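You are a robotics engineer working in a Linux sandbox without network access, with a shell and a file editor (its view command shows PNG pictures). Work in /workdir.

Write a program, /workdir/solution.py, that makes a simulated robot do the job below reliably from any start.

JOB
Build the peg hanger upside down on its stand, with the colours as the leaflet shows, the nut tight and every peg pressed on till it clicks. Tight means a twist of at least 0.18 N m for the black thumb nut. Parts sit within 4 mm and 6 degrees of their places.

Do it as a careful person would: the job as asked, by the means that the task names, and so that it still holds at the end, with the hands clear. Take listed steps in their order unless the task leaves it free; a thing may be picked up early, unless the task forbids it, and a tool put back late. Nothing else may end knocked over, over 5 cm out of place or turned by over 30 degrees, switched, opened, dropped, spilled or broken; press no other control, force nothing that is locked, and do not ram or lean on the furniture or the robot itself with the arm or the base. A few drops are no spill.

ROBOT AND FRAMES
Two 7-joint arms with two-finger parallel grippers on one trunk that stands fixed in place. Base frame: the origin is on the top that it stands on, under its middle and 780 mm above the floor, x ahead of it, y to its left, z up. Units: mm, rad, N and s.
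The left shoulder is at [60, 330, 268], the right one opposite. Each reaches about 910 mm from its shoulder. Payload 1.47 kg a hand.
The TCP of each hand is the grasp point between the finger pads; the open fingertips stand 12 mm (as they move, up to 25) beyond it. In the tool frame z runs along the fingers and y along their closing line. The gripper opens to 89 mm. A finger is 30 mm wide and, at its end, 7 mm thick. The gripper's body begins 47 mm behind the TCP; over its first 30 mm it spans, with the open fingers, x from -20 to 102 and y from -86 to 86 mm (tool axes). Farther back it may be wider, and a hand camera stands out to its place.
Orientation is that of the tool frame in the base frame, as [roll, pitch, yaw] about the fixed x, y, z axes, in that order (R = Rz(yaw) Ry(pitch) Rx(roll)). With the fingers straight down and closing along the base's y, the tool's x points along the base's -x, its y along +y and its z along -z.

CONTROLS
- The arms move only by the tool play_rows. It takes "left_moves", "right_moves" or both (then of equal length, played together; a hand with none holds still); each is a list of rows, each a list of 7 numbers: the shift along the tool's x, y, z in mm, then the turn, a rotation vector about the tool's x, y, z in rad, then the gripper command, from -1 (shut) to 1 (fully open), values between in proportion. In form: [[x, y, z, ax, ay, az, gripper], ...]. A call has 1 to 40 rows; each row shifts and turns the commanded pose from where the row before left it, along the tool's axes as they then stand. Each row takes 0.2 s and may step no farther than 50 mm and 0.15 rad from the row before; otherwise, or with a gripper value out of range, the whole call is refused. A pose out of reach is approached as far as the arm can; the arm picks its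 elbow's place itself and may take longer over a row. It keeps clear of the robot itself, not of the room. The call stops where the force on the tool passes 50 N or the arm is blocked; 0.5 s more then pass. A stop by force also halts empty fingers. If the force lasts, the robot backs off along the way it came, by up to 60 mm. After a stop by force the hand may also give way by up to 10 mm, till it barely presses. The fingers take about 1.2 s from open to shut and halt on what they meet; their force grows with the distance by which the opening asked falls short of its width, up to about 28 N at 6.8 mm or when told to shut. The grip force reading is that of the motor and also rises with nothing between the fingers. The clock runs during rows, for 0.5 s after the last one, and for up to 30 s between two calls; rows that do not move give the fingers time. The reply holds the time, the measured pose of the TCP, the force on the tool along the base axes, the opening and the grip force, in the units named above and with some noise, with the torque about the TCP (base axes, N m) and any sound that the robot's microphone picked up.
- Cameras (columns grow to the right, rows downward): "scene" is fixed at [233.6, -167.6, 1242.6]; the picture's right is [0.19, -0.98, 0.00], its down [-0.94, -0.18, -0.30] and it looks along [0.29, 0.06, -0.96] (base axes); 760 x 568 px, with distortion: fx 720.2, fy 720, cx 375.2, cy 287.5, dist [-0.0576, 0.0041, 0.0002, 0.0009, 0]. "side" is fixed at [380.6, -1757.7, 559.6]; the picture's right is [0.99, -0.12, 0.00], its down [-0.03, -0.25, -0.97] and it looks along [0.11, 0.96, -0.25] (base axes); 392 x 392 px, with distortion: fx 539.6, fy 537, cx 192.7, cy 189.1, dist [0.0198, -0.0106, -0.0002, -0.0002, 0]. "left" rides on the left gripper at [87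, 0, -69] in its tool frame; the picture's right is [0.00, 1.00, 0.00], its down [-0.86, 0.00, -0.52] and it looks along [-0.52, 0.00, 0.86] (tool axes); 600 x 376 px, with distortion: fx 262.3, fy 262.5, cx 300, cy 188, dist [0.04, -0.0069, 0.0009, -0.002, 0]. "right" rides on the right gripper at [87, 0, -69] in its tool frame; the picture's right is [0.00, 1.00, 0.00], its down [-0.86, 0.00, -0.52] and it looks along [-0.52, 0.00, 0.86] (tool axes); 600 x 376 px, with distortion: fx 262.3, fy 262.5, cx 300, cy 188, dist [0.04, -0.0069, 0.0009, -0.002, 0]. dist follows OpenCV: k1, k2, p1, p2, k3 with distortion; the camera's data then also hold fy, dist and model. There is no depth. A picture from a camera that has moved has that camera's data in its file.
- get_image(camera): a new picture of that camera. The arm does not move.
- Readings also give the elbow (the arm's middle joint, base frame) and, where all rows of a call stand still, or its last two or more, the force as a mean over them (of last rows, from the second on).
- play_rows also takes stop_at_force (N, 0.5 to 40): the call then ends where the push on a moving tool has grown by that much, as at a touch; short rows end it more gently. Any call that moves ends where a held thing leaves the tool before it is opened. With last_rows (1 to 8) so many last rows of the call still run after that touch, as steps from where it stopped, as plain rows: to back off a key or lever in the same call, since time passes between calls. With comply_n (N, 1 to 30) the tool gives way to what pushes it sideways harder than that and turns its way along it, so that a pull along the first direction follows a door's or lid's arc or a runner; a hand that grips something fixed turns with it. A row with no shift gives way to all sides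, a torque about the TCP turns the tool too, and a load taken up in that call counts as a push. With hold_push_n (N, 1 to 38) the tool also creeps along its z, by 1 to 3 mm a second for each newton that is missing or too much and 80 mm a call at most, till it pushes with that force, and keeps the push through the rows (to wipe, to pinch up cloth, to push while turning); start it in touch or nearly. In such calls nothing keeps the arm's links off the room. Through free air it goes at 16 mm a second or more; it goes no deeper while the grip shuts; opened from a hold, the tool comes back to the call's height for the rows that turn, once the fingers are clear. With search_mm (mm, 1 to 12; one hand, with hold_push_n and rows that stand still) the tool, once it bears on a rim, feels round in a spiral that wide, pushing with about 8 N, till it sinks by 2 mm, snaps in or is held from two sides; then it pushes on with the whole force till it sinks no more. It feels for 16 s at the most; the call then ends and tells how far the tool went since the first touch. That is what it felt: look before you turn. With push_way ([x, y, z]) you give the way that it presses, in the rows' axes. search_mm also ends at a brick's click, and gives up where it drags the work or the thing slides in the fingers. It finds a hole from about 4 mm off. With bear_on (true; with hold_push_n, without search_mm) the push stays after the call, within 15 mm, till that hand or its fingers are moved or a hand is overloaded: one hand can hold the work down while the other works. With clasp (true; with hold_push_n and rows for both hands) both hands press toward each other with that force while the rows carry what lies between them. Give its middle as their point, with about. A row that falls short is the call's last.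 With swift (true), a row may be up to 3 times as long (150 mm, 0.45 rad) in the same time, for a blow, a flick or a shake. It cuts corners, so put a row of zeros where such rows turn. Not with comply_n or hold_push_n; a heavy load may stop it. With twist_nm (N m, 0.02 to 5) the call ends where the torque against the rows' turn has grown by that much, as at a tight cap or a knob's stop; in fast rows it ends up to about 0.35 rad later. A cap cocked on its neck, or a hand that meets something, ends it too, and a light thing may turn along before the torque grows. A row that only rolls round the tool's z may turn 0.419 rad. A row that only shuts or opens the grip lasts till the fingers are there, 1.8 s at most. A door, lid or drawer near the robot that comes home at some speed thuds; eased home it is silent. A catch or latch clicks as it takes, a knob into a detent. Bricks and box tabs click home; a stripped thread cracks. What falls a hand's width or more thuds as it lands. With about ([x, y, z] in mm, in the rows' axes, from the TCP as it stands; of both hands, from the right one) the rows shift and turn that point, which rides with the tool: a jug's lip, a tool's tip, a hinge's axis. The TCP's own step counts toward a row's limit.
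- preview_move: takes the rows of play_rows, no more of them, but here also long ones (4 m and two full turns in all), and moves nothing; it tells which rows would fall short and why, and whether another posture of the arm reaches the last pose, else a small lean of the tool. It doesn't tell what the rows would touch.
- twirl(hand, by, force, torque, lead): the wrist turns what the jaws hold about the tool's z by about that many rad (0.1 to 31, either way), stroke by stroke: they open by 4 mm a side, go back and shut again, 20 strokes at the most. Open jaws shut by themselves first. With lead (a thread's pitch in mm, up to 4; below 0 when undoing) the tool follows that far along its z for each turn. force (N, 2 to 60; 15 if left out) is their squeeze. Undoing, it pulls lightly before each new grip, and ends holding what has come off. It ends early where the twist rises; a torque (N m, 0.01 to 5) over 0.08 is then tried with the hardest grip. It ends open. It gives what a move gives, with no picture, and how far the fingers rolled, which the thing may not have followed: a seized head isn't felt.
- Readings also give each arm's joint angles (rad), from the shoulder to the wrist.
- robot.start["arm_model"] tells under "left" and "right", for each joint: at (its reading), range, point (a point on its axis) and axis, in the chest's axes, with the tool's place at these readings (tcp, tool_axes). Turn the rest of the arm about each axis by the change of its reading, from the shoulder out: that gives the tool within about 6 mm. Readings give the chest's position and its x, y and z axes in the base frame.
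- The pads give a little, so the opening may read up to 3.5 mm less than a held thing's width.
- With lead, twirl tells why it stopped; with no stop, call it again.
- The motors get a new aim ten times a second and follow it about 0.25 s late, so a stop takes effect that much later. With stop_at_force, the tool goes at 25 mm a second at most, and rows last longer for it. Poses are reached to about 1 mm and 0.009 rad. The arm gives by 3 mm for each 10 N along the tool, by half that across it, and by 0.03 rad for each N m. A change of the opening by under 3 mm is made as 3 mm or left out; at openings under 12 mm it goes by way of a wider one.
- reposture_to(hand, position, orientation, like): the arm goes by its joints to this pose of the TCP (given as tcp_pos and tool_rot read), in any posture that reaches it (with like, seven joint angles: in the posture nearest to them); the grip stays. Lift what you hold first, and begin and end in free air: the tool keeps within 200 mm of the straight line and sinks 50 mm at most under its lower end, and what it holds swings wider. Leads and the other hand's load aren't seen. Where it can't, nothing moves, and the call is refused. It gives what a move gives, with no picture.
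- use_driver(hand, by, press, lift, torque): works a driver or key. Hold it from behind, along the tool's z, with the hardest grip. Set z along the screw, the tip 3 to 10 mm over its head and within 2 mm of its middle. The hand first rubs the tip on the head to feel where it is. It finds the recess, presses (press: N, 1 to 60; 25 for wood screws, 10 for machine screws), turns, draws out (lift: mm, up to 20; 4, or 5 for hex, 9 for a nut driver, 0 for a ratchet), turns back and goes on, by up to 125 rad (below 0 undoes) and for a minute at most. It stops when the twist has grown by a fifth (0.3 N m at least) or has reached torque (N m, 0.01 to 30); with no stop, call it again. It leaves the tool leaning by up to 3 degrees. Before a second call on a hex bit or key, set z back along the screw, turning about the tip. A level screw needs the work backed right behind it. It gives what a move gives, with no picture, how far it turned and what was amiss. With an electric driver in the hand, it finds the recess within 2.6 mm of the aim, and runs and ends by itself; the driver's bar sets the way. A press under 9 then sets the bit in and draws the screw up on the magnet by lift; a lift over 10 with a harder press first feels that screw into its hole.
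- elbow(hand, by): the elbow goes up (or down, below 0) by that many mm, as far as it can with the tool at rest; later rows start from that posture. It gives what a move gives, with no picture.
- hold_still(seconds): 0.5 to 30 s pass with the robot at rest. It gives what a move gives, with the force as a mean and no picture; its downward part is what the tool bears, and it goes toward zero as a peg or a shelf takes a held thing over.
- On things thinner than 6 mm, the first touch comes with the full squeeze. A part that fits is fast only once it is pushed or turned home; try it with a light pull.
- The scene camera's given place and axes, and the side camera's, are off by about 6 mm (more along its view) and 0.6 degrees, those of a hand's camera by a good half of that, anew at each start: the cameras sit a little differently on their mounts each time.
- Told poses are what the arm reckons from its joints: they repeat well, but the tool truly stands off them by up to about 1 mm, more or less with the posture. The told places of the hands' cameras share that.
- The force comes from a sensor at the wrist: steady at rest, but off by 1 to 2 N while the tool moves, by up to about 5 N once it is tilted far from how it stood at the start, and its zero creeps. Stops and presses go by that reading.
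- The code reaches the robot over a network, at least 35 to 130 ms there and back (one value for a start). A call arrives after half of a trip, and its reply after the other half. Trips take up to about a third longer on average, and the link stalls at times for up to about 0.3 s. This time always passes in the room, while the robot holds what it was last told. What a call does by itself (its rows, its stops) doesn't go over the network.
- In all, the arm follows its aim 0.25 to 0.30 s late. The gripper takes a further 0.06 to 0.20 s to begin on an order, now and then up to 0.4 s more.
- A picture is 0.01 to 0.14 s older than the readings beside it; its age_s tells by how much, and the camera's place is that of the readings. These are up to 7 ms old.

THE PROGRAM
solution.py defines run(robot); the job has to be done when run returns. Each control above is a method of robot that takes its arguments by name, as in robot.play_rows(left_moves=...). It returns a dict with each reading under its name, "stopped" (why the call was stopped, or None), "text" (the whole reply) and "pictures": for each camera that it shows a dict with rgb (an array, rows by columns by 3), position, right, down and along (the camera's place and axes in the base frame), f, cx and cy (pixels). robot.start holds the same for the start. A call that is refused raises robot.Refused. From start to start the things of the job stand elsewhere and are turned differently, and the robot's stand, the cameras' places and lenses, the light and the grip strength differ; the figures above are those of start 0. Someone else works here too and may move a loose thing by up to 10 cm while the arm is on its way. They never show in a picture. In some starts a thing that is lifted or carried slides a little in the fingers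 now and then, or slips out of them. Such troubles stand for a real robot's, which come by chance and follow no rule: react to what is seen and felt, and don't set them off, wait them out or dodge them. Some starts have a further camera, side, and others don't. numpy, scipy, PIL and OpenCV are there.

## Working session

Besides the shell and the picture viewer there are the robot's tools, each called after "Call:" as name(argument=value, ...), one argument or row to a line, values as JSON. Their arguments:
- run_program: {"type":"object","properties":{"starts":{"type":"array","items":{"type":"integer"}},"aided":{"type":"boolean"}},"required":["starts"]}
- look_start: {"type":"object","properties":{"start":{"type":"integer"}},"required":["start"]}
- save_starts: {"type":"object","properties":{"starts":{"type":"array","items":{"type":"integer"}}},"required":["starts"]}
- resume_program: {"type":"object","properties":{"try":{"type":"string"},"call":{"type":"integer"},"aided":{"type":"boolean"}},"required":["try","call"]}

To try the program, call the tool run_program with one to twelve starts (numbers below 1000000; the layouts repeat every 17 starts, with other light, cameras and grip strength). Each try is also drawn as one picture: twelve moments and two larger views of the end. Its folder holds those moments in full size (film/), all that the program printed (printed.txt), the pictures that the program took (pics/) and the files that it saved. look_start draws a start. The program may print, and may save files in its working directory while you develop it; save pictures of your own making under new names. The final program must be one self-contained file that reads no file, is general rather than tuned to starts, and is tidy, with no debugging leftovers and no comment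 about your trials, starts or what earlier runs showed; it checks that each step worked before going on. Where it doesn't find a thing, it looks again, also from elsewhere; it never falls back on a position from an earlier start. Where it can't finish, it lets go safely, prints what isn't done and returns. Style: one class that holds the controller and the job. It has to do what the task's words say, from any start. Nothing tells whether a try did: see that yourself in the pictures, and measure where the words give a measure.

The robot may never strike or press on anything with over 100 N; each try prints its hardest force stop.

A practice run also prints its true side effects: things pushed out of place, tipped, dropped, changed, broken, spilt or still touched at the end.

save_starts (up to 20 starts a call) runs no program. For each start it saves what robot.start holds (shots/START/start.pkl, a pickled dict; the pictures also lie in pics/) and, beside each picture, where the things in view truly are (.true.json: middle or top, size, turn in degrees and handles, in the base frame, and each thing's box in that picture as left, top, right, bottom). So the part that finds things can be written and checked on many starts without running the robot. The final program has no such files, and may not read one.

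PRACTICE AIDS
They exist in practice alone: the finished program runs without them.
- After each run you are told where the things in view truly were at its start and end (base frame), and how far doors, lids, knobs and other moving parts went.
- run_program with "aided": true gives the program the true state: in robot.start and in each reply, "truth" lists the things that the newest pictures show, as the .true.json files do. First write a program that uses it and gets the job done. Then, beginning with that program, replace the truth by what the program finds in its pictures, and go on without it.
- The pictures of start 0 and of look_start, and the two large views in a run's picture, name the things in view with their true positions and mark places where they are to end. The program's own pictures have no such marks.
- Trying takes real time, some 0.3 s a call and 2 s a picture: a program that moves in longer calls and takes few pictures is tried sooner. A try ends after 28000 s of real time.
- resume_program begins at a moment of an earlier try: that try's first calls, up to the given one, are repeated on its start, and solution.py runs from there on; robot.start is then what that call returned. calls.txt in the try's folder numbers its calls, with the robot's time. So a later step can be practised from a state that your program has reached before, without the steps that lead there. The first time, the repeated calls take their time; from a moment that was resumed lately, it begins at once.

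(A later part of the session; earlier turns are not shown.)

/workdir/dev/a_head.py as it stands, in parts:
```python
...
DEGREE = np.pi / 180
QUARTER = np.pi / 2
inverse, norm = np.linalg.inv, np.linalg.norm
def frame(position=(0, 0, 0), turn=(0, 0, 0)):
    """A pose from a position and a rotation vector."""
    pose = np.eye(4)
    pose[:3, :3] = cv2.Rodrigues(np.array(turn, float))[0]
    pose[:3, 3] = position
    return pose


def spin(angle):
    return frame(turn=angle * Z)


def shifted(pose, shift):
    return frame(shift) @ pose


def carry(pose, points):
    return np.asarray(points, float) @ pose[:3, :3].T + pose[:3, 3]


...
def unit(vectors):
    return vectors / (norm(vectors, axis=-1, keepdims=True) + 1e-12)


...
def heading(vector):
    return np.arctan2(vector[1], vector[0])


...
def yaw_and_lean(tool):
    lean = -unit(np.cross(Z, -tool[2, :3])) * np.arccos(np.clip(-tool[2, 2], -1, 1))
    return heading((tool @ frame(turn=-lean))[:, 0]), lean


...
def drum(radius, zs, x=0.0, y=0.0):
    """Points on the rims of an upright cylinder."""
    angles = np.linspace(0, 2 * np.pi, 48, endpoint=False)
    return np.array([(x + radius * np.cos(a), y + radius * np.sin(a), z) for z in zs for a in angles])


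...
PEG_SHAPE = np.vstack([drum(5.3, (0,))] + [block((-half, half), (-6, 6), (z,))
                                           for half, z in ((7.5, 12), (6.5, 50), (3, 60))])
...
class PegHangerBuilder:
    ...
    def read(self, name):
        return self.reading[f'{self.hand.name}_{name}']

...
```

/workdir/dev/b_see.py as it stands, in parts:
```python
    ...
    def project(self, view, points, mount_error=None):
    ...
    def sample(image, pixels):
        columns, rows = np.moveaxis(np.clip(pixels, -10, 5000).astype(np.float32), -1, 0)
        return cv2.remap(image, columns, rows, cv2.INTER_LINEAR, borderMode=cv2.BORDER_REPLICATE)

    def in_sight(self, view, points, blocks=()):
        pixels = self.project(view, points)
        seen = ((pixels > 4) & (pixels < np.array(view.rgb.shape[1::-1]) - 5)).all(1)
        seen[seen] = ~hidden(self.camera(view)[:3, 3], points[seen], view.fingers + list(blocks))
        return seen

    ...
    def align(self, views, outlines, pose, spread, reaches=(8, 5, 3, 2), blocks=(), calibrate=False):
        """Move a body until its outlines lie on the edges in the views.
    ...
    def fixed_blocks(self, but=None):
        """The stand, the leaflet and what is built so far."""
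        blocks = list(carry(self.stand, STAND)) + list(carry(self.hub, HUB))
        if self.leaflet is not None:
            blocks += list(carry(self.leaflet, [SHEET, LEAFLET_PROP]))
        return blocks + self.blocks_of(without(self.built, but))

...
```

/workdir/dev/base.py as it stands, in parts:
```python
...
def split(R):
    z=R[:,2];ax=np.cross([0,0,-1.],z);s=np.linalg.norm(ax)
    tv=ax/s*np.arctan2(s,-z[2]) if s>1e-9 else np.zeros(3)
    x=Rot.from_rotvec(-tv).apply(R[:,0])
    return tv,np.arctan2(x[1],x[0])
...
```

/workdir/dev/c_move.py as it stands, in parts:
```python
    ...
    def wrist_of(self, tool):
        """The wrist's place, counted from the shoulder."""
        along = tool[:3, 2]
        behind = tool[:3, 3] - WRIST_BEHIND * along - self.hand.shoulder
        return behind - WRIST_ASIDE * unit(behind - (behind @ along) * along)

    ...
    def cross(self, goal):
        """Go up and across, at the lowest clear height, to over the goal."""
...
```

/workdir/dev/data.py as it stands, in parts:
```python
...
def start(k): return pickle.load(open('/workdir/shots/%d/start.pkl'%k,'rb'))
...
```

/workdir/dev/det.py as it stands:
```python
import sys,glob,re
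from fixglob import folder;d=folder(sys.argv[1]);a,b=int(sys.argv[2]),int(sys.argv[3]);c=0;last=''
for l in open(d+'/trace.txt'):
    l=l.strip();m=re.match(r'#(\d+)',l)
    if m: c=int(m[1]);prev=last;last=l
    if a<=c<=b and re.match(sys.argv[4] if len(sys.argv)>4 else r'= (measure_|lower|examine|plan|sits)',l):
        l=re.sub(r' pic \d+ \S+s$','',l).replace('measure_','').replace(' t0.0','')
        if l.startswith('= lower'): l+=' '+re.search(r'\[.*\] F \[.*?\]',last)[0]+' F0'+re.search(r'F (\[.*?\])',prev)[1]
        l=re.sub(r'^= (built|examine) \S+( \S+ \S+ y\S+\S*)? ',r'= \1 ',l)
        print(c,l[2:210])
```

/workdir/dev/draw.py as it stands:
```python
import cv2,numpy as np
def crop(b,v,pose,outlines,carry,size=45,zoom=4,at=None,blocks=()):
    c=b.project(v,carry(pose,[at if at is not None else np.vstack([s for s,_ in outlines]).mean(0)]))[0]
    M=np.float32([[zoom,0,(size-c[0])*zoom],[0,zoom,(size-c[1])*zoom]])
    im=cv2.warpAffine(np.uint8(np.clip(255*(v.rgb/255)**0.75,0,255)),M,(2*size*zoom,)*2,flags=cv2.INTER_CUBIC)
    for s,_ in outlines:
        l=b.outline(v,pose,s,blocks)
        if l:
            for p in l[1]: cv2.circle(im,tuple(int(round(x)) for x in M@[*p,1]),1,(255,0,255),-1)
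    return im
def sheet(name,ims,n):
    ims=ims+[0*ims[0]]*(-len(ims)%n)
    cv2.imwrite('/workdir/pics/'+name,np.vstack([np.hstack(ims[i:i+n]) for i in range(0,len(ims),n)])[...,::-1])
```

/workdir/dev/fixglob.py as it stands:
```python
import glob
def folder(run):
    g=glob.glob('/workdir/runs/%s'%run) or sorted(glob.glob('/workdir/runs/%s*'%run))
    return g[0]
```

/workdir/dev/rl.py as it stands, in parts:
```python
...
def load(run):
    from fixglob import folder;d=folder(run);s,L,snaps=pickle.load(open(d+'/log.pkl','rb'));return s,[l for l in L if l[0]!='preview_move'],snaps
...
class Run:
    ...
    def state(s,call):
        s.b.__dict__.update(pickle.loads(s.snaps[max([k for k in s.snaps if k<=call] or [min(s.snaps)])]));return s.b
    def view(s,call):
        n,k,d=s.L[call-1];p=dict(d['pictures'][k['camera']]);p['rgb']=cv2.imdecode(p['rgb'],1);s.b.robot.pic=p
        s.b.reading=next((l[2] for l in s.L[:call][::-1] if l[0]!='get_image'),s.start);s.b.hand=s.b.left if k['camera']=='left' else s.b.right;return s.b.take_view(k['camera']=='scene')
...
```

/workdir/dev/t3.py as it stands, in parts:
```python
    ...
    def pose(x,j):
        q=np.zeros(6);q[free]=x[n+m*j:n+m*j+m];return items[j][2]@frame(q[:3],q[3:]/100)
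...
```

```bash
cd /workdir/dev; cat > e5.py <<'E'
from rl import *
import pickle,collections
data=pickle.load(open('lie.pkl','rb'))
groups=collections.OrderedDict()
for r,k,t in data: groups.setdefault((r,t['name'].split()[0],tuple(t['centre']),t['yaw']),[]).append(k)
Rs={}; out=[]; ims=[]
SOCK=drum(6,(0,12)); 
for (r,name,c,yaw),calls in groups.items():
    R=Rs.get(r) or Rs.setdefault(r,Run(r))
    vs=[]
    for k in calls: b=R.state(k); vs.append(R.view(k))
    vs=sorted(vs,key=lambda v:norm(v.pose[:3,3]-c))[:4]
    face=c[2]>15.5
    res=[]
    for h in ([yaw,yaw+180] if face else [yaw+90,yaw-90]):
        att=spin(h*DEGREE)@frame(turn=QUARTER*Y)@spin(0 if face else QUARTER)
        g=shifted(att,np.array(c)-carry(att,30*Z))
        f=b.align(vs,[(PEG_SHAPE,name)],g,(1.5,1.5,1.5,.03,.03,.03),(5,4,3,2,2),b.fixed_blocks())
        res.append(f)
    print(r,name,c,yaw,'face' if face else 'prof',['%.2f'%f.support for f in res],(carry(res[0].pose,30*Z)-c).round(1))
    f=res[0] if face else max(res,key=lambda f:f.support)
    out.append((r,name,f.pose,calls))
    ims.append(crop(b,vs[0],f.pose,[(SOCK,0)],carry,size=58,zoom=2,at=(0,0,30)))
pickle.dump(out,open('lie2.pkl','wb'))
sheet('c7_c.png',ims,6)
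E
python e5.py
```

```text
023_start3 yellow (663.0, 8.0, 16.0) -135.0 face ['0.96', '0.95'] [ 2.1  0.8 -1.2]
023_start3 yellow (660.0, 8.0, 16.0) -135.0 face ['0.95', '0.92'] [ 1.7 -0.6 -0.4]
023_start3 yellow (559.0, -97.0, 15.0) 153.0 prof ['0.69', '0.77'] [ 0.6 -0.5 -0.8]
024_start12 blue (534.0, 111.0, 15.0) 58.0 prof ['0.74', '0.63'] [ 1.8 -0.8  0.4]
024_start12 blue (563.0, 145.0, 16.0) -141.0 face ['0.94', '0.95'] [ 1.3 -1.  -0.2]
024_start15 yellow (663.0, 52.0, 15.0) 22.0 prof ['0.56', '0.68'] [-0.3 -0.8  0.1]
024_start15 yellow (568.0, 2.0, 16.0) -149.0 face ['0.94', '0.91'] [ 0.6 -0.2 -0.3]
024_start15 yellow (660.0, 66.0, 15.0) 25.0 prof ['0.72', '0.84'] [ 0.1 -0.1  0. ]
024_start15 yellow (376.0, -224.0, 15.0) -65.0 prof ['0.61', '0.97'] [-0.1 -0.8  0.1]
024_start15 yellow (383.0, -258.0, 15.0) 25.0 prof ['0.66', '1.00'] [-0.1  0.6 -0.1]
024_start16 yellow (653.0, 7.0, 16.0) -154.0 face ['0.75', '0.76'] [-0.2  2.2 -0.7]
024_start16 yellow (442.0, -245.0, 16.0) -154.0 face ['0.70', '0.68'] [0.7 0.4 0.2]
024_start16 yellow (433.0, -277.0, 16.0) 71.0 face ['0.93', '0.98'] [ 0.3 -0.3 -0.3]
024_start16 yellow (409.0, -300.0, 16.0) 70.0 face ['0.97', '1.00'] [ 0.3 -0.2 -0.1]
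024_start16 yellow (401.0, -282.0, 16.0) -110.0 face ['1.00', '1.00'] [ 0.8 -0.5 -0.3]
024_start16 yellow (558.0, -89.0, 16.0) 102.0 face ['0.85', '0.86'] [ 0.4 -0.1  0.3]
024_start16 yellow (604.0, -130.0, 16.0) 125.0 face ['0.42', '0.34'] [ 0.5 -0.4  0.6]
```

View /workdir/pics/c7_c.png

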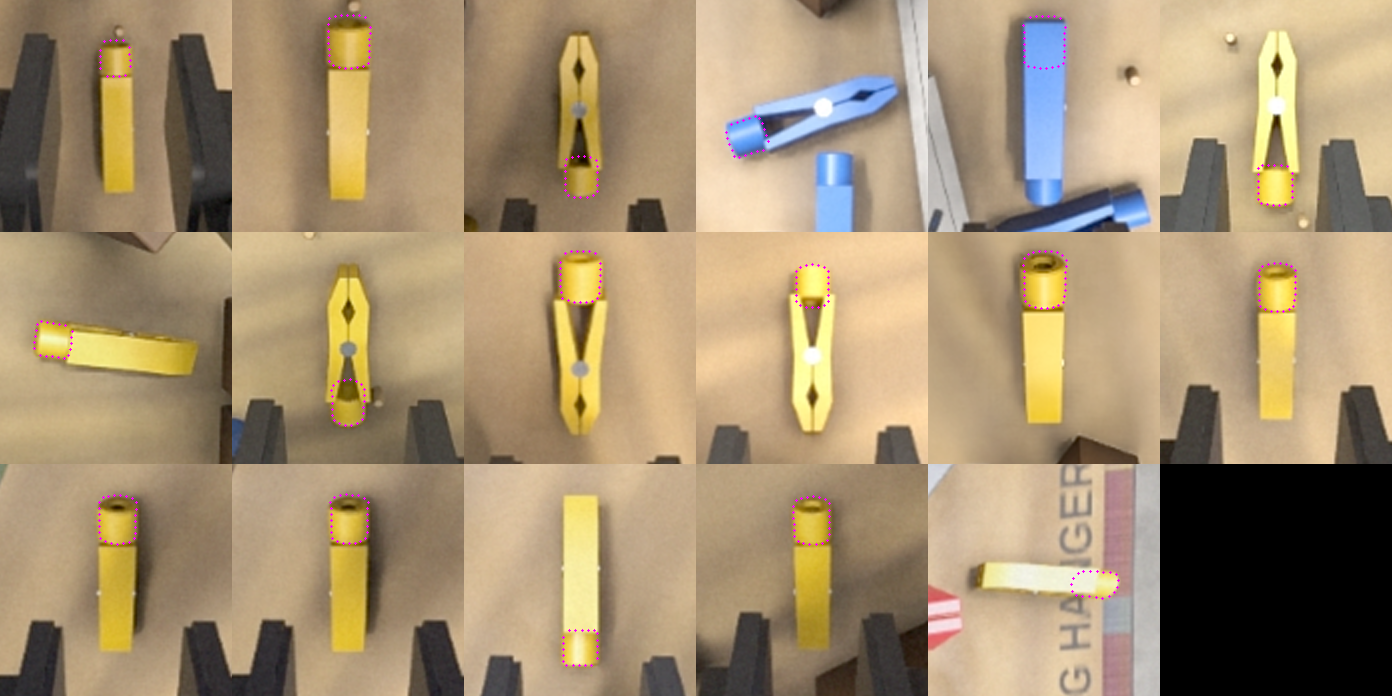

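```bash
cd /workdir/dev; cat > e6.py <<'E'
from rl import *
import pickle,collections
out=pickle.load(open('lie2.pkl','rb'))
FLIP=frame(60*Z,np.pi*X)
out[4]=(out[4][0],out[4][1],out[4][2]@FLIP,out[4][3])
pickle.dump(out,open('lie3.pkl','wb'))
def contrast(b,pose,views,blocks):
    up=pose[2,:3]
    pts=carry(pose,[[w*np.cross(up,Z)+6*up+z*Z for z in range(7,18)] for w in (-3,-1.5,0,1.5,3)])
    r=[]
    for v in views:
        if b.in_sight(v,pts.reshape(-1,3),blocks).all():
            t=b.sample(v.tone,b.project(v,pts))
            r.append(norm(np.ptp(t,axis=1),axis=1).mean())
    return np.mean(r) if r else np.nan
Rs={}
for r,name,pose,calls in out:
    R=Rs.get(r) or Rs.setdefault(r,Run(r)); o=[]
    for k in calls:
        b=R.state(k); v=R.view(k); bl=b.fixed_blocks()
        c=[]
        for p in (pose,pose@FLIP):
            f=b.align([v],[(PEG_SHAPE,name)],p,(3,3,3,.03,.03,.03),(6,4,3,2,2),bl)
            c.append(contrast(b,f.pose,[v],bl))
        o.append('%d:%.2f/%.2f'%(norm(v.pose[:3,3]-pose[:3,3]),*c)+('!' if c[0]<1.5*c[1] else ''))
    print(name[:3],'face' if abs(pose[2,0])>.7 else 'prof',' '.join(o))
E
python e6.py
```

```text
yel face 301:0.40/0.39! 256:0.53/0.32 216:0.57/0.12 301:0.39/0.37! 257:0.52/0.43! 213:0.48/0.34! 330:0.25/nan
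yel face 328:0.28/nan 436:0.22/nan 167:0.49/0.24 157:0.69/0.54! 327:0.31/0.12 201:0.46/0.55! 327:0.32/0.14 202:0.47/0.57! 191:0.40/0.58! 158:0.55/0.57!
yel prof 274:1.22/0.56 317:1.51/nan 301:1.53/0.59 316:1.07/0.57 338:1.17/0.47 257:0.92/0.55 313:1.28/0.53 306:1.00/0.54 202:1.62/0.78 256:0.95/0.56 316:1.11/0.53 314:1.21/0.47
blu prof 264:1.01/0.52 193:1.29/0.56 283:0.99/0.46 267:1.02/0.49 299:nan/nan 194:1.37/0.77 195:nan/nan
blu face 279:0.24/0.17! 267:0.26/0.11 304:0.34/0.05 190:nan/0.13 387:nan/0.17 386:nan/0.18 189:0.28/0.15 189:0.35/0.04
yel prof 265:0.99/0.70! 276:1.08/0.70 291:1.13/0.59 321:1.56/0.66 337:1.71/nan 219:1.11/0.80! 411:1.10/0.36 276:1.15/0.61 251:nan/0.70 285:1.12/0.57 291:1.00/0.57 321:1.62/0.64 410:1.13/0.40 191:1.14/0.81!
yel face 262:0.37/0.51! 297:0.40/0.31! 372:0.58/0.25 276:0.34/0.42! 202:0.61/0.44! 276:0.39/nan 208:0.38/0.45! 193:0.83/0.32 372:0.57/0.34 193:0.36/0.47! 296:0.36/0.25! 296:nan/0.42 372:0.58/0.31 295:0.41/0.27 296:nan/0.43 372:0.59/0.33 297:0.40/0.27! 296:0.36/0.35!
yel prof 266:0.95/0.58 210:1.43/0.71 240:nan/nan 359:1.53/0.58 202:1.06/0.69
yel prof 160:1.35/0.71
yel prof 198:1.36/0.69
yel face 264:0.41/0.47! 269:0.31/0.33! 298:0.41/0.39! 226:0.65/0.52! 157:0.76/0.46 206:0.56/0.49! 195:0.63/0.53! 173:0.49/0.28 164:0.58/0.25
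yel face 196:0.30/0.10 278:0.33/0.17 264:0.25/0.19! 335:0.25/0.07 168:0.45/0.18
yel face 167:0.50/0.17
yel face 167:0.49/0.15
yel face 183:0.39/0.23
yel face 273:0.25/0.26! 318:0.40/nan 308:0.23/nan 322:0.14/0.37! 311:0.18/0.35! 171:0.36/0.14
yel face 346:0.44/0.13
```

```bash
cd /workdir/dev; cat > e7.py <<'E'
from rl import *
import pickle,collections
out=pickle.load(open('lie3.pkl','rb'))
Rs={};ims=[]
for r,name,pose,calls in out:
    if abs(pose[2,0])<.7: continue
    R=Rs.get(r) or Rs.setdefault(r,Run(r)); o=[]
    for k in calls[:9]:
        b=R.state(k); v=R.view(k); bl=b.fixed_blocks()
        f=b.align([v],[(PEG_SHAPE,name)],pose,(3,3,3,.03,.03,.03),(6,4,3,2,2),bl)
        up=f.pose[2,:3]
        pts=carry(f.pose,[[w*np.cross(up,Z)+6*up+z*Z for w in np.arange(-12,12,.3)] for z in np.arange(-8,68,.3)])
        im=np.uint8(b.sample(v.rgb,b.project(v,pts)))
        cv2.putText(im,'%d'%k,(0,12),0,.4,(255,0,0));ims.append(im)
sheet('c7_d.png',ims,17)
E
python e7.py
```

```text
(no output)
```

View /workdir/pics/c7_d.png

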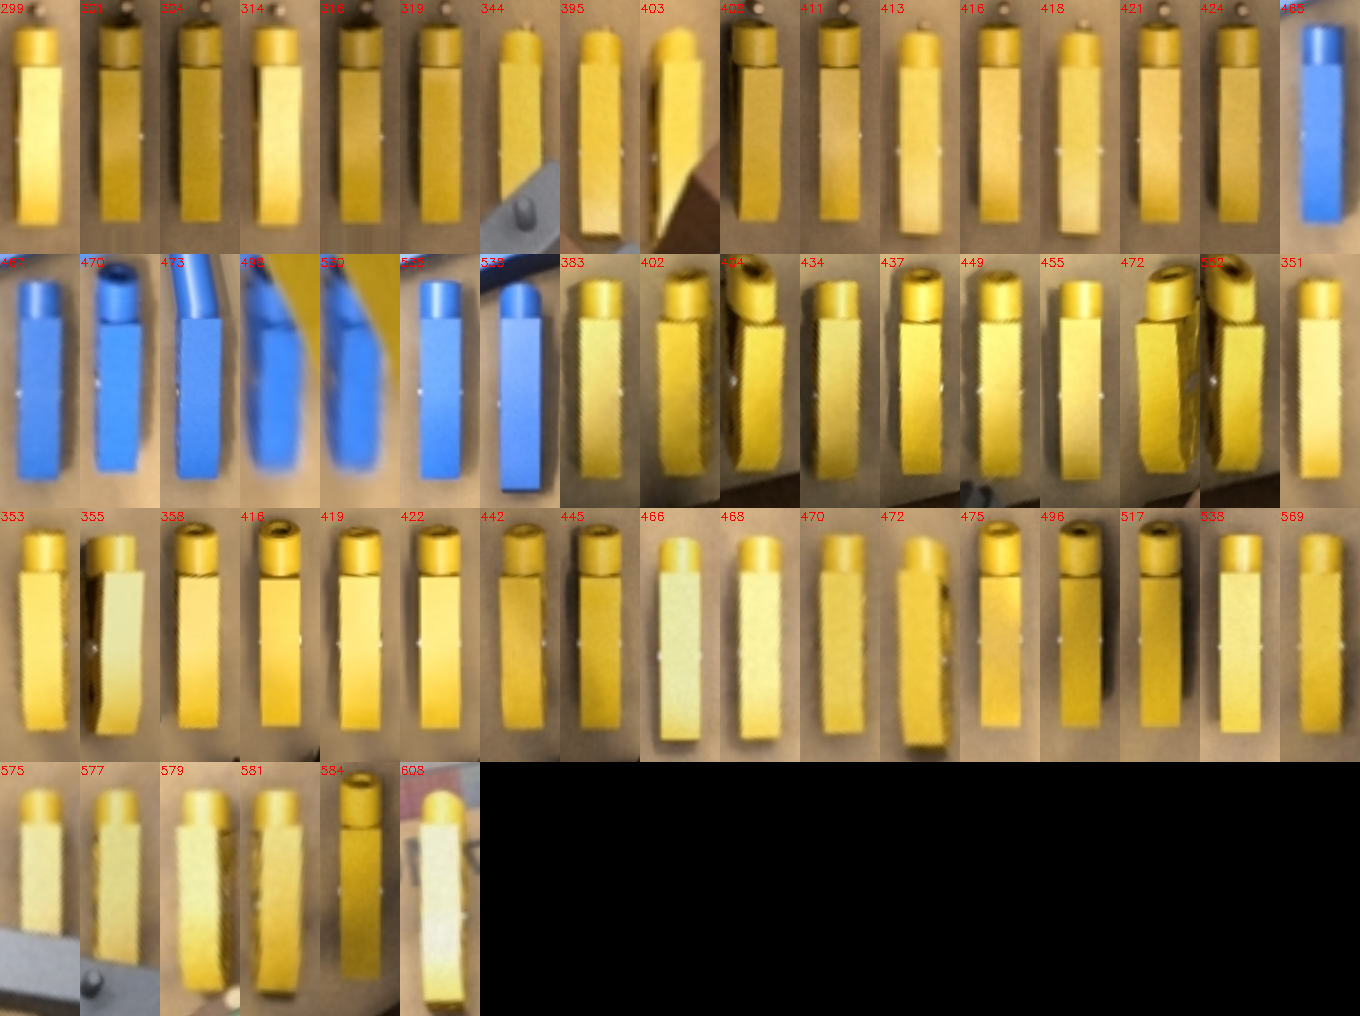

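```bash
cd /workdir/dev; python - <<'E'
s=open('e6.py').read()
s=s.replace("out=pickle.load(open('lie2.pkl','rb'))","out=pickle.load(open('lie3.pkl','rb'))").replace("out[4]=(out[4][0],out[4][1],out[4][2]@FLIP,out[4][3])\npickle.dump(out,open('lie3.pkl','wb'))\n","")
s=s.replace("for z in range(7,18)] for w in (-3,-1.5,0,1.5,3)])","for z in range(8,17,2)] for w in range(-4,5)])")
s=s.replace("""            t=b.sample(v.tone,b.project(v,pts))
            r.append(norm(np.ptp(t,axis=1),axis=1).mean())""","""            t=b.sample(v.rgb,b.project(v,pts))
            d=np.diff(t,2,axis=1); d=(d[:-2]+d[1:-1]+d[2:])/3
            r.append(norm(d,axis=2).max(1).mean()/100)""")
open('e6b.py','w').write(s)
E
python e6b.py
```

```text
yel face 301:0.75/0.04 256:1.16/0.08 216:1.28/0.08 301:0.47/0.06 257:1.31/0.07 213:1.72/0.07 330:0.20/nan
yel face 328:0.21/nan 436:0.18/nan 167:1.77/0.05 157:2.04/0.08 327:0.32/0.03 201:1.33/0.09 327:0.21/0.06 202:1.43/0.08 191:1.19/0.07 158:1.68/0.07
yel prof 274:1.24/0.71 317:1.20/nan 301:1.46/1.11! 316:1.32/0.85 338:1.28/0.81 257:0.99/0.74! 313:1.60/0.76 306:1.01/0.54 202:1.14/0.82! 256:1.05/0.84! 316:1.01/0.82! 314:2.28/1.04
blu prof 264:1.37/0.69 193:1.17/0.46 283:1.12/0.77! 267:1.27/0.60 299:nan/nan 194:1.78/0.84 195:nan/0.86
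blu face 279:0.37/0.06 267:0.35/0.04 304:0.95/0.03 190:nan/0.03 387:nan/0.04 386:nan/0.05 189:0.48/0.05 189:0.70/0.03
yel prof 265:1.48/1.03! 276:1.32/1.10! 291:1.13/0.80! 321:2.13/1.06 337:1.88/nan 219:0.97/0.77! 411:1.22/0.66 276:1.19/1.02! 251:nan/1.11 285:1.30/0.98! 291:1.32/0.71 321:2.13/1.16 410:1.24/0.80 191:1.05/1.31!
yel face 262:0.49/0.08 297:1.59/0.06 372:1.22/0.04 276:0.43/0.08 202:2.08/0.06 276:1.55/nan 208:0.44/0.06 193:2.72/0.07 372:1.36/0.06 193:0.44/0.07 296:0.44/0.07 296:nan/0.06 372:1.42/0.06 295:0.48/0.12 296:nan/0.07 372:1.55/0.08 297:0.46/0.09 296:nan/0.05
yel prof 266:0.98/1.11! 210:1.34/0.90! 240:nan/nan 359:1.17/0.71 202:0.93/0.78!
yel prof 160:1.67/0.70
yel prof 198:1.51/1.09!
yel face 264:0.50/0.07 269:0.45/0.06 298:0.55/0.04 226:2.63/0.03 157:1.61/0.04 206:2.36/0.03 195:2.54/0.04 173:1.44/0.07 164:1.53/0.05
yel face 196:0.37/0.05 278:0.38/0.04 264:0.27/0.10 335:0.16/0.09 168:1.65/0.04
yel face 167:1.00/0.06
yel face 167:1.27/0.05
yel face 183:0.71/0.04
yel face 273:0.25/0.07 318:0.30/nan 308:0.23/nan 322:0.17/0.06 311:0.22/0.08 171:0.99/0.08
yel face 346:0.43/0.09
```

```bash
cd /workdir/dev; cat > e8.py <<'E'
from rl import *
import sys
for run in ('024_start11','024_start3','024_start12','024_start13','024_start15','024_start16'):
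    s,L,_=load(run)
    for h in ('left','right'):
        J=np.array([l[2][h+'_joint angles'] for l in L if h+'_joint angles' in l[2]])
        E=np.array([l[2][h+'_elbow'] for l in L if h+'_elbow' in l[2]])
        print(run,h[0],'min',J.min(0).round(1),'max',J.max(0).round(1),'elbow x>%.0f z>%.0f'%(E[:,0].min(),E[:,2].min()))
s,L,_=load('024_start16');last=None
for i,l in enumerate(L,1):
    if 'right_joint angles' in l[2] and i>420:
        j=np.array(l[2]['right_joint angles'])
        if last is None or abs(j-last)[[2,4]].max()>0.5:
            T=frame(l[2]['right_tcp_pos'],Rotation.from_euler('xyz',l[2]['right_tool_rot']).as_rotvec()); y,ln=yaw_and_lean(T)
            print(i,j.round(1),T[:3,3].round(0),'z',T[:3,2].round(2),'elbow',np.round(l[2]['right_elbow']));last=j
E
python e8.py
```

```text
024_start11 l min [-0.3 -0.4 -0.7  1.  -0.5  0.2 -2.2] max [1.  1.1 0.8 2.5 0.5 1.6 1.9] elbow x>-7 z>363
024_start11 r min [-0.5 -1.4 -2.   1.4 -1.5  0.4 -2.6] max [3.1 0.5 0.6 3.  1.  1.9 3.1] elbow x>-110 z>330
024_start3 l min [-0.3 -0.4 -0.9  1.  -0.5  0.1 -2.3] max [1.4 1.1 0.8 2.7 0.6 1.7 1.9] elbow x>-8 z>361
024_start3 r min [-0.4 -1.7 -2.   1.5 -1.5  0.2 -3.1] max [3.  0.6 0.4 3.2 0.6 1.9 2.9] elbow x>-156 z>217
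024_start12 l min [-1.5 -0.9 -0.9  1.  -0.8  0.3 -2.5] max [1.3 1.1 2.1 2.6 0.6 1.9 1.9] elbow x>-40 z>362
024_start12 r min [-1.2 -1.  -1.9  1.  -1.   0.1 -2.5] max [2.6 1.4 1.7 2.8 0.6 1.8 2.8] elbow x>-105 z>298
024_start13 l min [-2.6 -0.8 -0.1  1.2 -0.8  0.3 -2.7] max [-0.   0.7  2.7  2.5  0.8  1.8  2.2] elbow x>-22 z>468
024_start13 r min [-2.7 -0.8 -1.6  1.4 -1.2  0.1 -2.7] max [1.2 1.3 3.1 2.9 0.9 1.9 2.5] elbow x>-130 z>368
024_start15 l min [-2.6 -0.3 -0.5  1.  -0.9  0.2 -2.3] max [1.  1.1 2.6 2.5 0.9 1.8 2.5] elbow x>-39 z>366
024_start15 r min [-0.4 -1.5 -2.8  1.5 -1.6  0.3 -2.9] max [3.  1.2 0.3 2.9 1.3 1.9 2.9] elbow x>-178 z>312
024_start16 l min [-2.  -0.6 -0.1  0.8 -1.5  0.3 -2. ] max [0.1 1.5 2.2 2.5 0.5 2.  2.1] elbow x>-1 z>299
024_start16 r min [-2.4 -1.2 -2.1  0.5 -1.6 -1.7 -3.1] max [3.  1.5 3.1 3.  3.1 1.9 2.9] elbow x>-157 z>296
421 [-0.5 -0.3 -0.2  1.8 -0.   1.6  0. ] [ 359. -579.  408.] z [ 0.  0. -1.] elbow [  30. -326.  564.]
424 [-0.1 -0.2 -0.9  2.3  0.2  1.  -2. ] [ 322. -624.  184.] z [ 0.22  0.26 -0.94] elbow [  33. -366.  562.]
430 [ 0.1 -1.  -0.3  2.9  0.   1.4 -2.1] [ 227. -306.  183.] z [-0.16  0.3  -0.94] elbow [-157. -379.  466.]
437 [ 0.4 -0.3  0.3  2.5  0.2  0.5 -0.1] [417. -32. 219.] z [ 0.32  0.27 -0.91] elbow [  28. -328.  564.]
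464 [ 0.2 -0.7  0.1  3.   1.8  0.1 -1.9] [ 384. -272.  150.] z [ 0.65  0.32 -0.69] elbow [ -74. -358.  533.]
465 [-0.1 -0.3  0.3  3.   2.4  0.4 -2.5] [ 385. -272.   83.] z [ 0.65  0.31 -0.69] elbow [  11. -308.  561.]
467 [-0.3  0.4  1.2  2.1  2.4 -1.3 -0.6] [ 375. -215.  183.] z [ 0.06 -0.34 -0.94] elbow [ 205. -330.  528.]
525 [-0.9  1.2  1.8  2.2  2.  -1.5 -3.1] [ 404. -270.  150.] z [-0. -0. -1.] elbow [ 263. -508.  393.]
536 [-0.1  0.8  0.8  1.7  2.4 -1.6 -0.1] [ 419. -235.  150.] z [-0.19 -0.53 -0.83] elbow [ 295. -303.  448.]
546 [-0.6  1.3  1.5  1.3  2.7 -1.  -1.1] [ 564. -112.  221.] z [ 0.02  0.84 -0.55] elbow [ 316. -458.  350.]
567 [ 0.1  1.   1.2  1.   2.2 -1.6 -1.1] [504. -56. 221.] z [ 0.01  0.   -1.  ] elbow [ 313. -249.  403.]
576 [ 0.5  1.1  0.7  0.5  2.5 -1.7 -3. ] [509. -24. 219.] z [ 0.01  0.   -1.  ] elbow [ 292. -172.  367.]
578 [-1.5  0.3  2.3  2.4  2.4 -0.5 -2.4] [407. -94. 202.] z [ 0.48  0.32 -0.82] elbow [ 101. -368.  561.]
580 [ 0.3  1.   0.9  0.6  2.2 -1.5 -2.3] [552. -34. 226.] z [ 0.18  0.01 -0.98] elbow [ 298. -199.  390.]
602 [-0.   1.   0.8  0.6  3.  -1.6 -1.4] [ 564. -132.  271.] z [-0.09  0.49 -0.87] elbow [ 330. -299.  390.]
604 [ 0.   0.5  0.6  1.7  2.5 -1.3 -0.8] [ 460. -212.  183.] z [ 0.05 -0.34 -0.94] elbow [ 240. -291.  502.]
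606 [-0.4  0.3  1.4  1.9  2.6 -0.8 -2.6] [418. -32. 221.] z [ 0.33  0.27 -0.9 ] elbow [ 175. -324.  542.]
609 [ 0.2  1.2  1.4  0.5  1.7 -1.2 -2.8] [695. -30. 222.] z [ 0.53  0.25 -0.81] elbow [ 318. -215.  362.]
612 [ 0.   0.4  1.3  2.   2.4 -1.4 -0.6] [293. -82. 220.] z [ 0.21 -0.27 -0.94] elbow [ 197. -276.  527.]
615 [ 0.4  1.1  1.4  0.8  1.8 -1.3 -2.7] [547.  94. 221.] z [ 0.32  0.28 -0.9 ] elbow [ 292. -182.  381.]
620 [-0.9  0.3  1.3  2.2  2.5 -1.2 -0.6] [ 354. -341.  184.] z [-0.08 -0.34 -0.94] elbow [ 158. -375.  546.]
622 [-1.2  0.3  2.6  2.6  2.7 -1.2 -0.4] [ 172. -205.  184.] z [ 0.16 -0.3  -0.94] elbow [ 105. -366.  560.]
626 [-1.2  0.3  0.8  1.3  3.  -1.7 -2.9] [ 358. -559.  398.] z [ 0. -0. -1.] elbow [ 135. -426.  540.]
```

```bash
cd /workdir; python - <<'E'
import cv2,numpy as np
a=cv2.imread('start0/pics/000_scene.png');b=cv2.imread('start0/pics/000_side.png')
b=cv2.resize(b,(568,568),interpolation=cv2.INTER_CUBIC)
cv2.imwrite('pics/c7_e.png',np.hstack([a,b]))
E
cd dev; python det.py 024_start15 596 603 '.' | cut -c1-220
```

```text
596 96 play_ t1348 r [683.7, -42.1, 218.5] F [0.3, 0.7, 1.0] w 88.8 j5 0.3 j7 -0.21
597 97 play_ t1349 r [683.6, -42.2, 178.8] F [0.5, 0.7, 1.0] w 88.8 j5 0.4 j7 -0.24
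597 travel T(680.2 -38.9 180.1 y25.2 p25 r-0) -> True 
597 find yellow -> None yellowP(539.7 -13.5 12.0 y122.0 t98.8)s0.91 TRUE [568.0, 2.0, 16.0] y-149.0 t91 d[ 3.8 -1.1  8.7]
597 hunt -> None 
597 pick yellowP(539.7 -13.5 12.0 y122.0 t98.8)s0.91 [8] call 598
597 plan yellowP(539.7 -13.5 12.0 y122.0 t98.8)s0.91 -> None 
597 plan yellowP(539.7 -13.5 12.0 y122.0 t98.8)s0.91 -> None 
597 park call 598
599 99 play_ t1356 r [360.0, -580.7, 408.4] F [0.6, 0.8, 0.7] w 88.8 j5 -0.4 j7 0.37
599 travel T(360.1 -579.9 408.0 y-39.8 p0 r-0) -> True 
599 park -> None 
599 plan yellowP(539.7 -13.5 12.0 y122.0 t98.8)s0.91 -> None 
599 plan yellowP(539.7 -13.5 12.0 y122.0 t98.8)s0.91 -> None 
599 pick -> False 
599 hunt yellow T(360.2 580.4 407.6 y39.8 p-0 r-0) call 599
600 00 play_ t1358 l [365.4, 575.0, 376.9] F [0.3, -0.1, -0.2] w 88.8 j5 -0.6 j7 0.76 the left forearm leant on something, up to 24 N | stops so far: 1 | stopped in row 6 (left hand): the arm was blocked; the com
600 ease_arm call 600
601 01 play_ t1360 l [365.5, 574.2, 377.2] F [0.2, -0.1, -0.8] w 88.8 j5 -0.5 j7 0.74 stops so far: 1
601 ease_arm -> None 
602 02 play_ t1363 l [397.1, 537.2, 184.7] F [0.7, 0.5, -1.0] w 88.8 j5 -0.5 j7 2.19 stops so far: 1
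602 travel T(396.5 536.2 183.9 y129.8 p20 r-0) -> True 
602 find yellow -> None 
```

View /workdir/pics/c7_e.png

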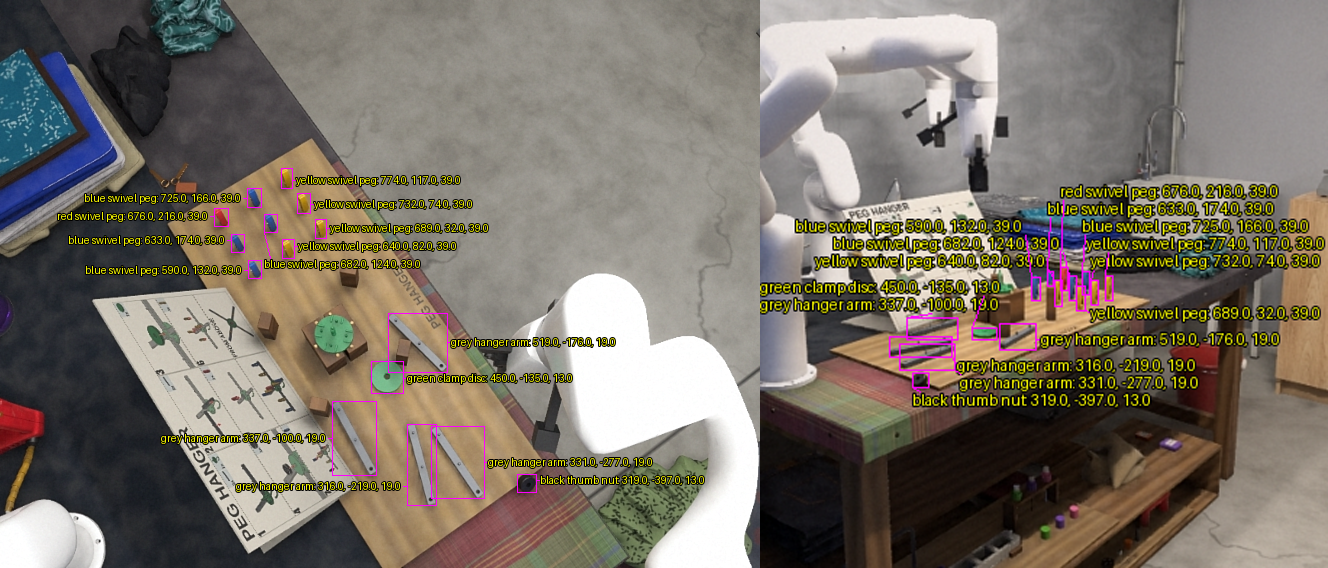

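```bash
cd /workdir/dev; cat > e9.py <<'E'
from rl import *
import sys
for run in sys.argv[1:]:
    R=Run(run);b=R.state(10000);I=inverse(b.stand);rows=[]
    for i,l in enumerate(R.L,1):
        if 'left_elbow' in l[2] and l[0]!='get_image':
            rows.append((i,carry(I,l[2]['left_elbow']),np.array(l[2]['left_joint angles']),np.array(l[2]['left_tcp_pos']),'leant' in l[2]['text']))
    print(run,'stand',b.stand[:3,3].round(0),'yaw %.0f'%(heading(b.stand[:,0])/DEGREE),'shoulder',carry(I,b.left.shoulder).round(0),'start elbow',carry(I,R.start['left_elbow']).round(0),np.round(R.start['left_joint angles'],1))
    last=None;n=0
    for r in sorted(rows,key=lambda r:-r[1][1]):
        if last is None or norm(r[1]-last)>15 or r[4]:
            print('  ',r[0],r[1].round(0),r[2].round(1),r[3].round(0),'LEANT'*r[4]);last=r[1];n+=1
            if n>3: break
E
python e9.py 024_start11 024_start3 024_start12 024_start13 024_start15 024_start16
```

```text
024_start11 stand [491. -37.  88.] yaw 45 shoulder [-49. 564. 180.] start elbow [-24. 632. 469.] [ 0.9 -0.4 -0.3  1.9 -0.1  1.6 -2.5]
   585 [-63. 645. 466.] [ 0.2 -0.4 -0.7  1.8 -0.2  1.6  0.2] [354. 579. 409.] 
   3 [-69. 602. 475.] [-0.2 -0.3 -0.4  1.8 -0.1  1.6  0.1] [360. 580. 407.] 
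   31 [-73. 574. 476.] [ 0.4 -0.2  0.4  2.   0.1  1.2  0.1] [368.  -9. 338.] 
   361 [-57. 548. 477.] [ 0.8 -0.1  0.2  2.1 -0.3  1.   1. ] [389. -36. 294.] 
024_start3 stand [490. -37.  88.] yaw 45 shoulder [-48. 564. 180.] start elbow [ -4. 671. 454.] [ 1.  -0.6 -0.4  2.2 -0.2  1.5 -2.4]
   604 [-46. 663. 461.] [ 0.4 -0.4 -0.8  1.8 -0.3  1.7  0.3] [360. 580. 411.] 
   508 [ -9. 606. 472.] [ 1.1 -0.3 -0.5  2.6 -0.5  0.2  0.4] [412.  29. 221.] 
   1 [-69. 605. 474.] [-0.2 -0.3 -0.4  1.8 -0.1  1.6  0.1] [359. 580. 407.] 
   509 [-14. 593. 474.] [ 1.1 -0.3 -0.5  2.7 -0.5  0.2  0.4] [412.  29. 203.] 
024_start12 stand [491. -38.  89.] yaw 45 shoulder [-48. 565. 179.] start elbow [-70. 563. 476.] [-0.7 -0.2  0.   1.9  0.   1.5  2.4]
   557 [  9. 765. 392.] [ 0.9 -0.9 -0.6  2.3 -0.5  1.7  1.1] [344. 373. 338.] LEANT
   559 [ 19. 749. 403.] [ 0.9 -0.8 -0.9  1.7 -0.7  1.9  0.6] [361. 577. 408.] LEANT
   560 [ 19. 749. 403.] [ 0.9 -0.8 -0.9  1.8 -0.7  1.9  0.6] [361. 576. 408.] LEANT
   562 [ 17. 748. 405.] [ 0.9 -0.8 -0.9  1.7 -0.7  1.9  0.6] [358. 579. 408.] LEANT
024_start13 stand [490. -37.  89.] yaw 45 shoulder [-47. 564. 179.] start elbow [-75. 550. 476.] [-0.9 -0.3  0.2  2.   0.1  1.4  2.4]
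   159 [-11. 716. 432.] [-2.4  0.6  2.2  1.8 -0.5  1.8  0.5] [361. 578. 410.] 
   200 [-37. 679. 455.] [-2.6  0.5  2.3  1.8 -0.4  1.7  0.4] [361. 581. 409.] 
   164 [-12. 595. 474.] [-2.6  0.2  2.2  2.3 -0.5  1.2  2.2] [398. 535. 184.] 
   1 [-71. 574. 476.] [-0.6 -0.3 -0.1  1.8 -0.   1.6  0. ] [360. 580. 409.] 
024_start15 stand [491. -38.  89.] yaw 45 shoulder [-47. 565. 179.] start elbow [-73. 565. 476.] [-0.7 -0.3  0.   2.   0.   1.4  2.5]
   600 [-20. 733. 423.] [-2.4  0.7  2.2  1.9 -0.6  1.7  0.8] [365. 575. 377.] LEANT
   580 [ -4. 728. 425.] [-2.3  0.7  2.2  1.8 -0.6  1.8  0.5] [360. 582. 408.] 
   606 [-38. 681. 453.] [-2.6  0.5  2.3  1.8 -0.4  1.7  0.4] [360. 581. 408.] 
   456 [-65. 595. 475.] [-0.3 -0.3 -0.3  1.8 -0.1  1.6  0.1] [361. 582. 407.] 
024_start16 stand [491. -36.  89.] yaw 45 shoulder [-48. 564. 179.] start elbow [-76. 554. 475.] [-0.8 -0.3  0.2  2.   0.   1.4  2.5]
   64 [ 70. 766. 363.] [-2.   1.   2.2  1.7 -0.8  2.   0.8] [362. 580. 407.] 
   354 [169. 593. 381.] [-1.2  0.8  1.7  2.3 -1.3  0.8  0.8] [540. 144. 177.] 
   1 [-72. 578. 475.] [-0.5 -0.3 -0.1  1.8 -0.   1.6  0. ] [360. 580. 408.] 
   31 [-102.  573.  472.] [ 0.1 -0.3  0.7  2.   0.2  1.2 -0. ] [367.  -9. 340.] 
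```

```bash
cd /workdir/dev; cat > e10.py <<'E'
from rl import *
import sys
for run in sys.argv[1:]:
    R=Run(run);b=R.state(10000)
    for hand in (b.left,b.right):
        b.hand=hand;o=[];prev=0
        for i,l in enumerate(R.L,1):
            if 'left_elbow' in l[2] and l[0]!='get_image':
                b.reading=l[2]; w=unit(b.wrist_of(b.tool)*(1,1,0)); lat=np.cross(w,np.array(b.read('elbow'))-hand.shoulder)[2]*hand.side
                if abs(lat-prev)>45: o.append('%d:%.0f>%.0f'%(i,prev,lat))
                prev=lat
        print(run,hand.name[0],len(o),' '.join(o[:22]))
E
python e10.py 024_start11 024_start12 024_start16
```

```text
024_start11 l 5 31:36>-25 36:5>62 43:65>19 48:-17>49 585:4>80
024_start11 r 16 1:0>173 3:173>92 5:92>-24 7:-24>89 9:89>151 11:151>232 13:232>110 21:141>215 52:196>273 62:276>165 74:165>217 78:219>149 79:149>97 88:86>-14 100:-14>-70 104:-27>44
024_start12 l 9 31:17>-46 34:-40>6 36:6>104 43:124>47 46:66>-43 48:-43>-115 51:-124>-10 281:-9>57 557:-20>195
024_start12 r 23 1:0>202 3:202>57 5:57>-6 7:-6>60 11:97>179 13:179>-102 21:-102>2 24:-26>39 27:37>130 52:135>14 73:-28>43 125:19>-50 171:72>16 175:37>-113 185:-91>89 197:92>195 209:230>95 222:106>199 224:199>97 235:96>197 237:197>139 248:98>198
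024_start16 l 20 31:12>-54 34:-46>12 36:12>116 38:116>164 43:150>76 48:69>-96 51:-105>210 276:211>162 317:160>207 337:150>82 350:84>182 354:158>210 356:210>83 366:87>143 381:130>182 383:182>124 385:124>61 395:64>195 413:168>94 423:74>-41
024_start16 r 32 1:0>137 5:116>-37 7:-37>117 9:117>190 11:190>250 13:250>107 21:146>221 52:197>267 62:268>-83 78:-22>42 103:-5>87 113:70>-3 426:41>93 428:93>4 430:4>125 432:125>20 465:30>-28 467:-28>86 471:97>41 473:41>147 483:147>65 525:67>210
```

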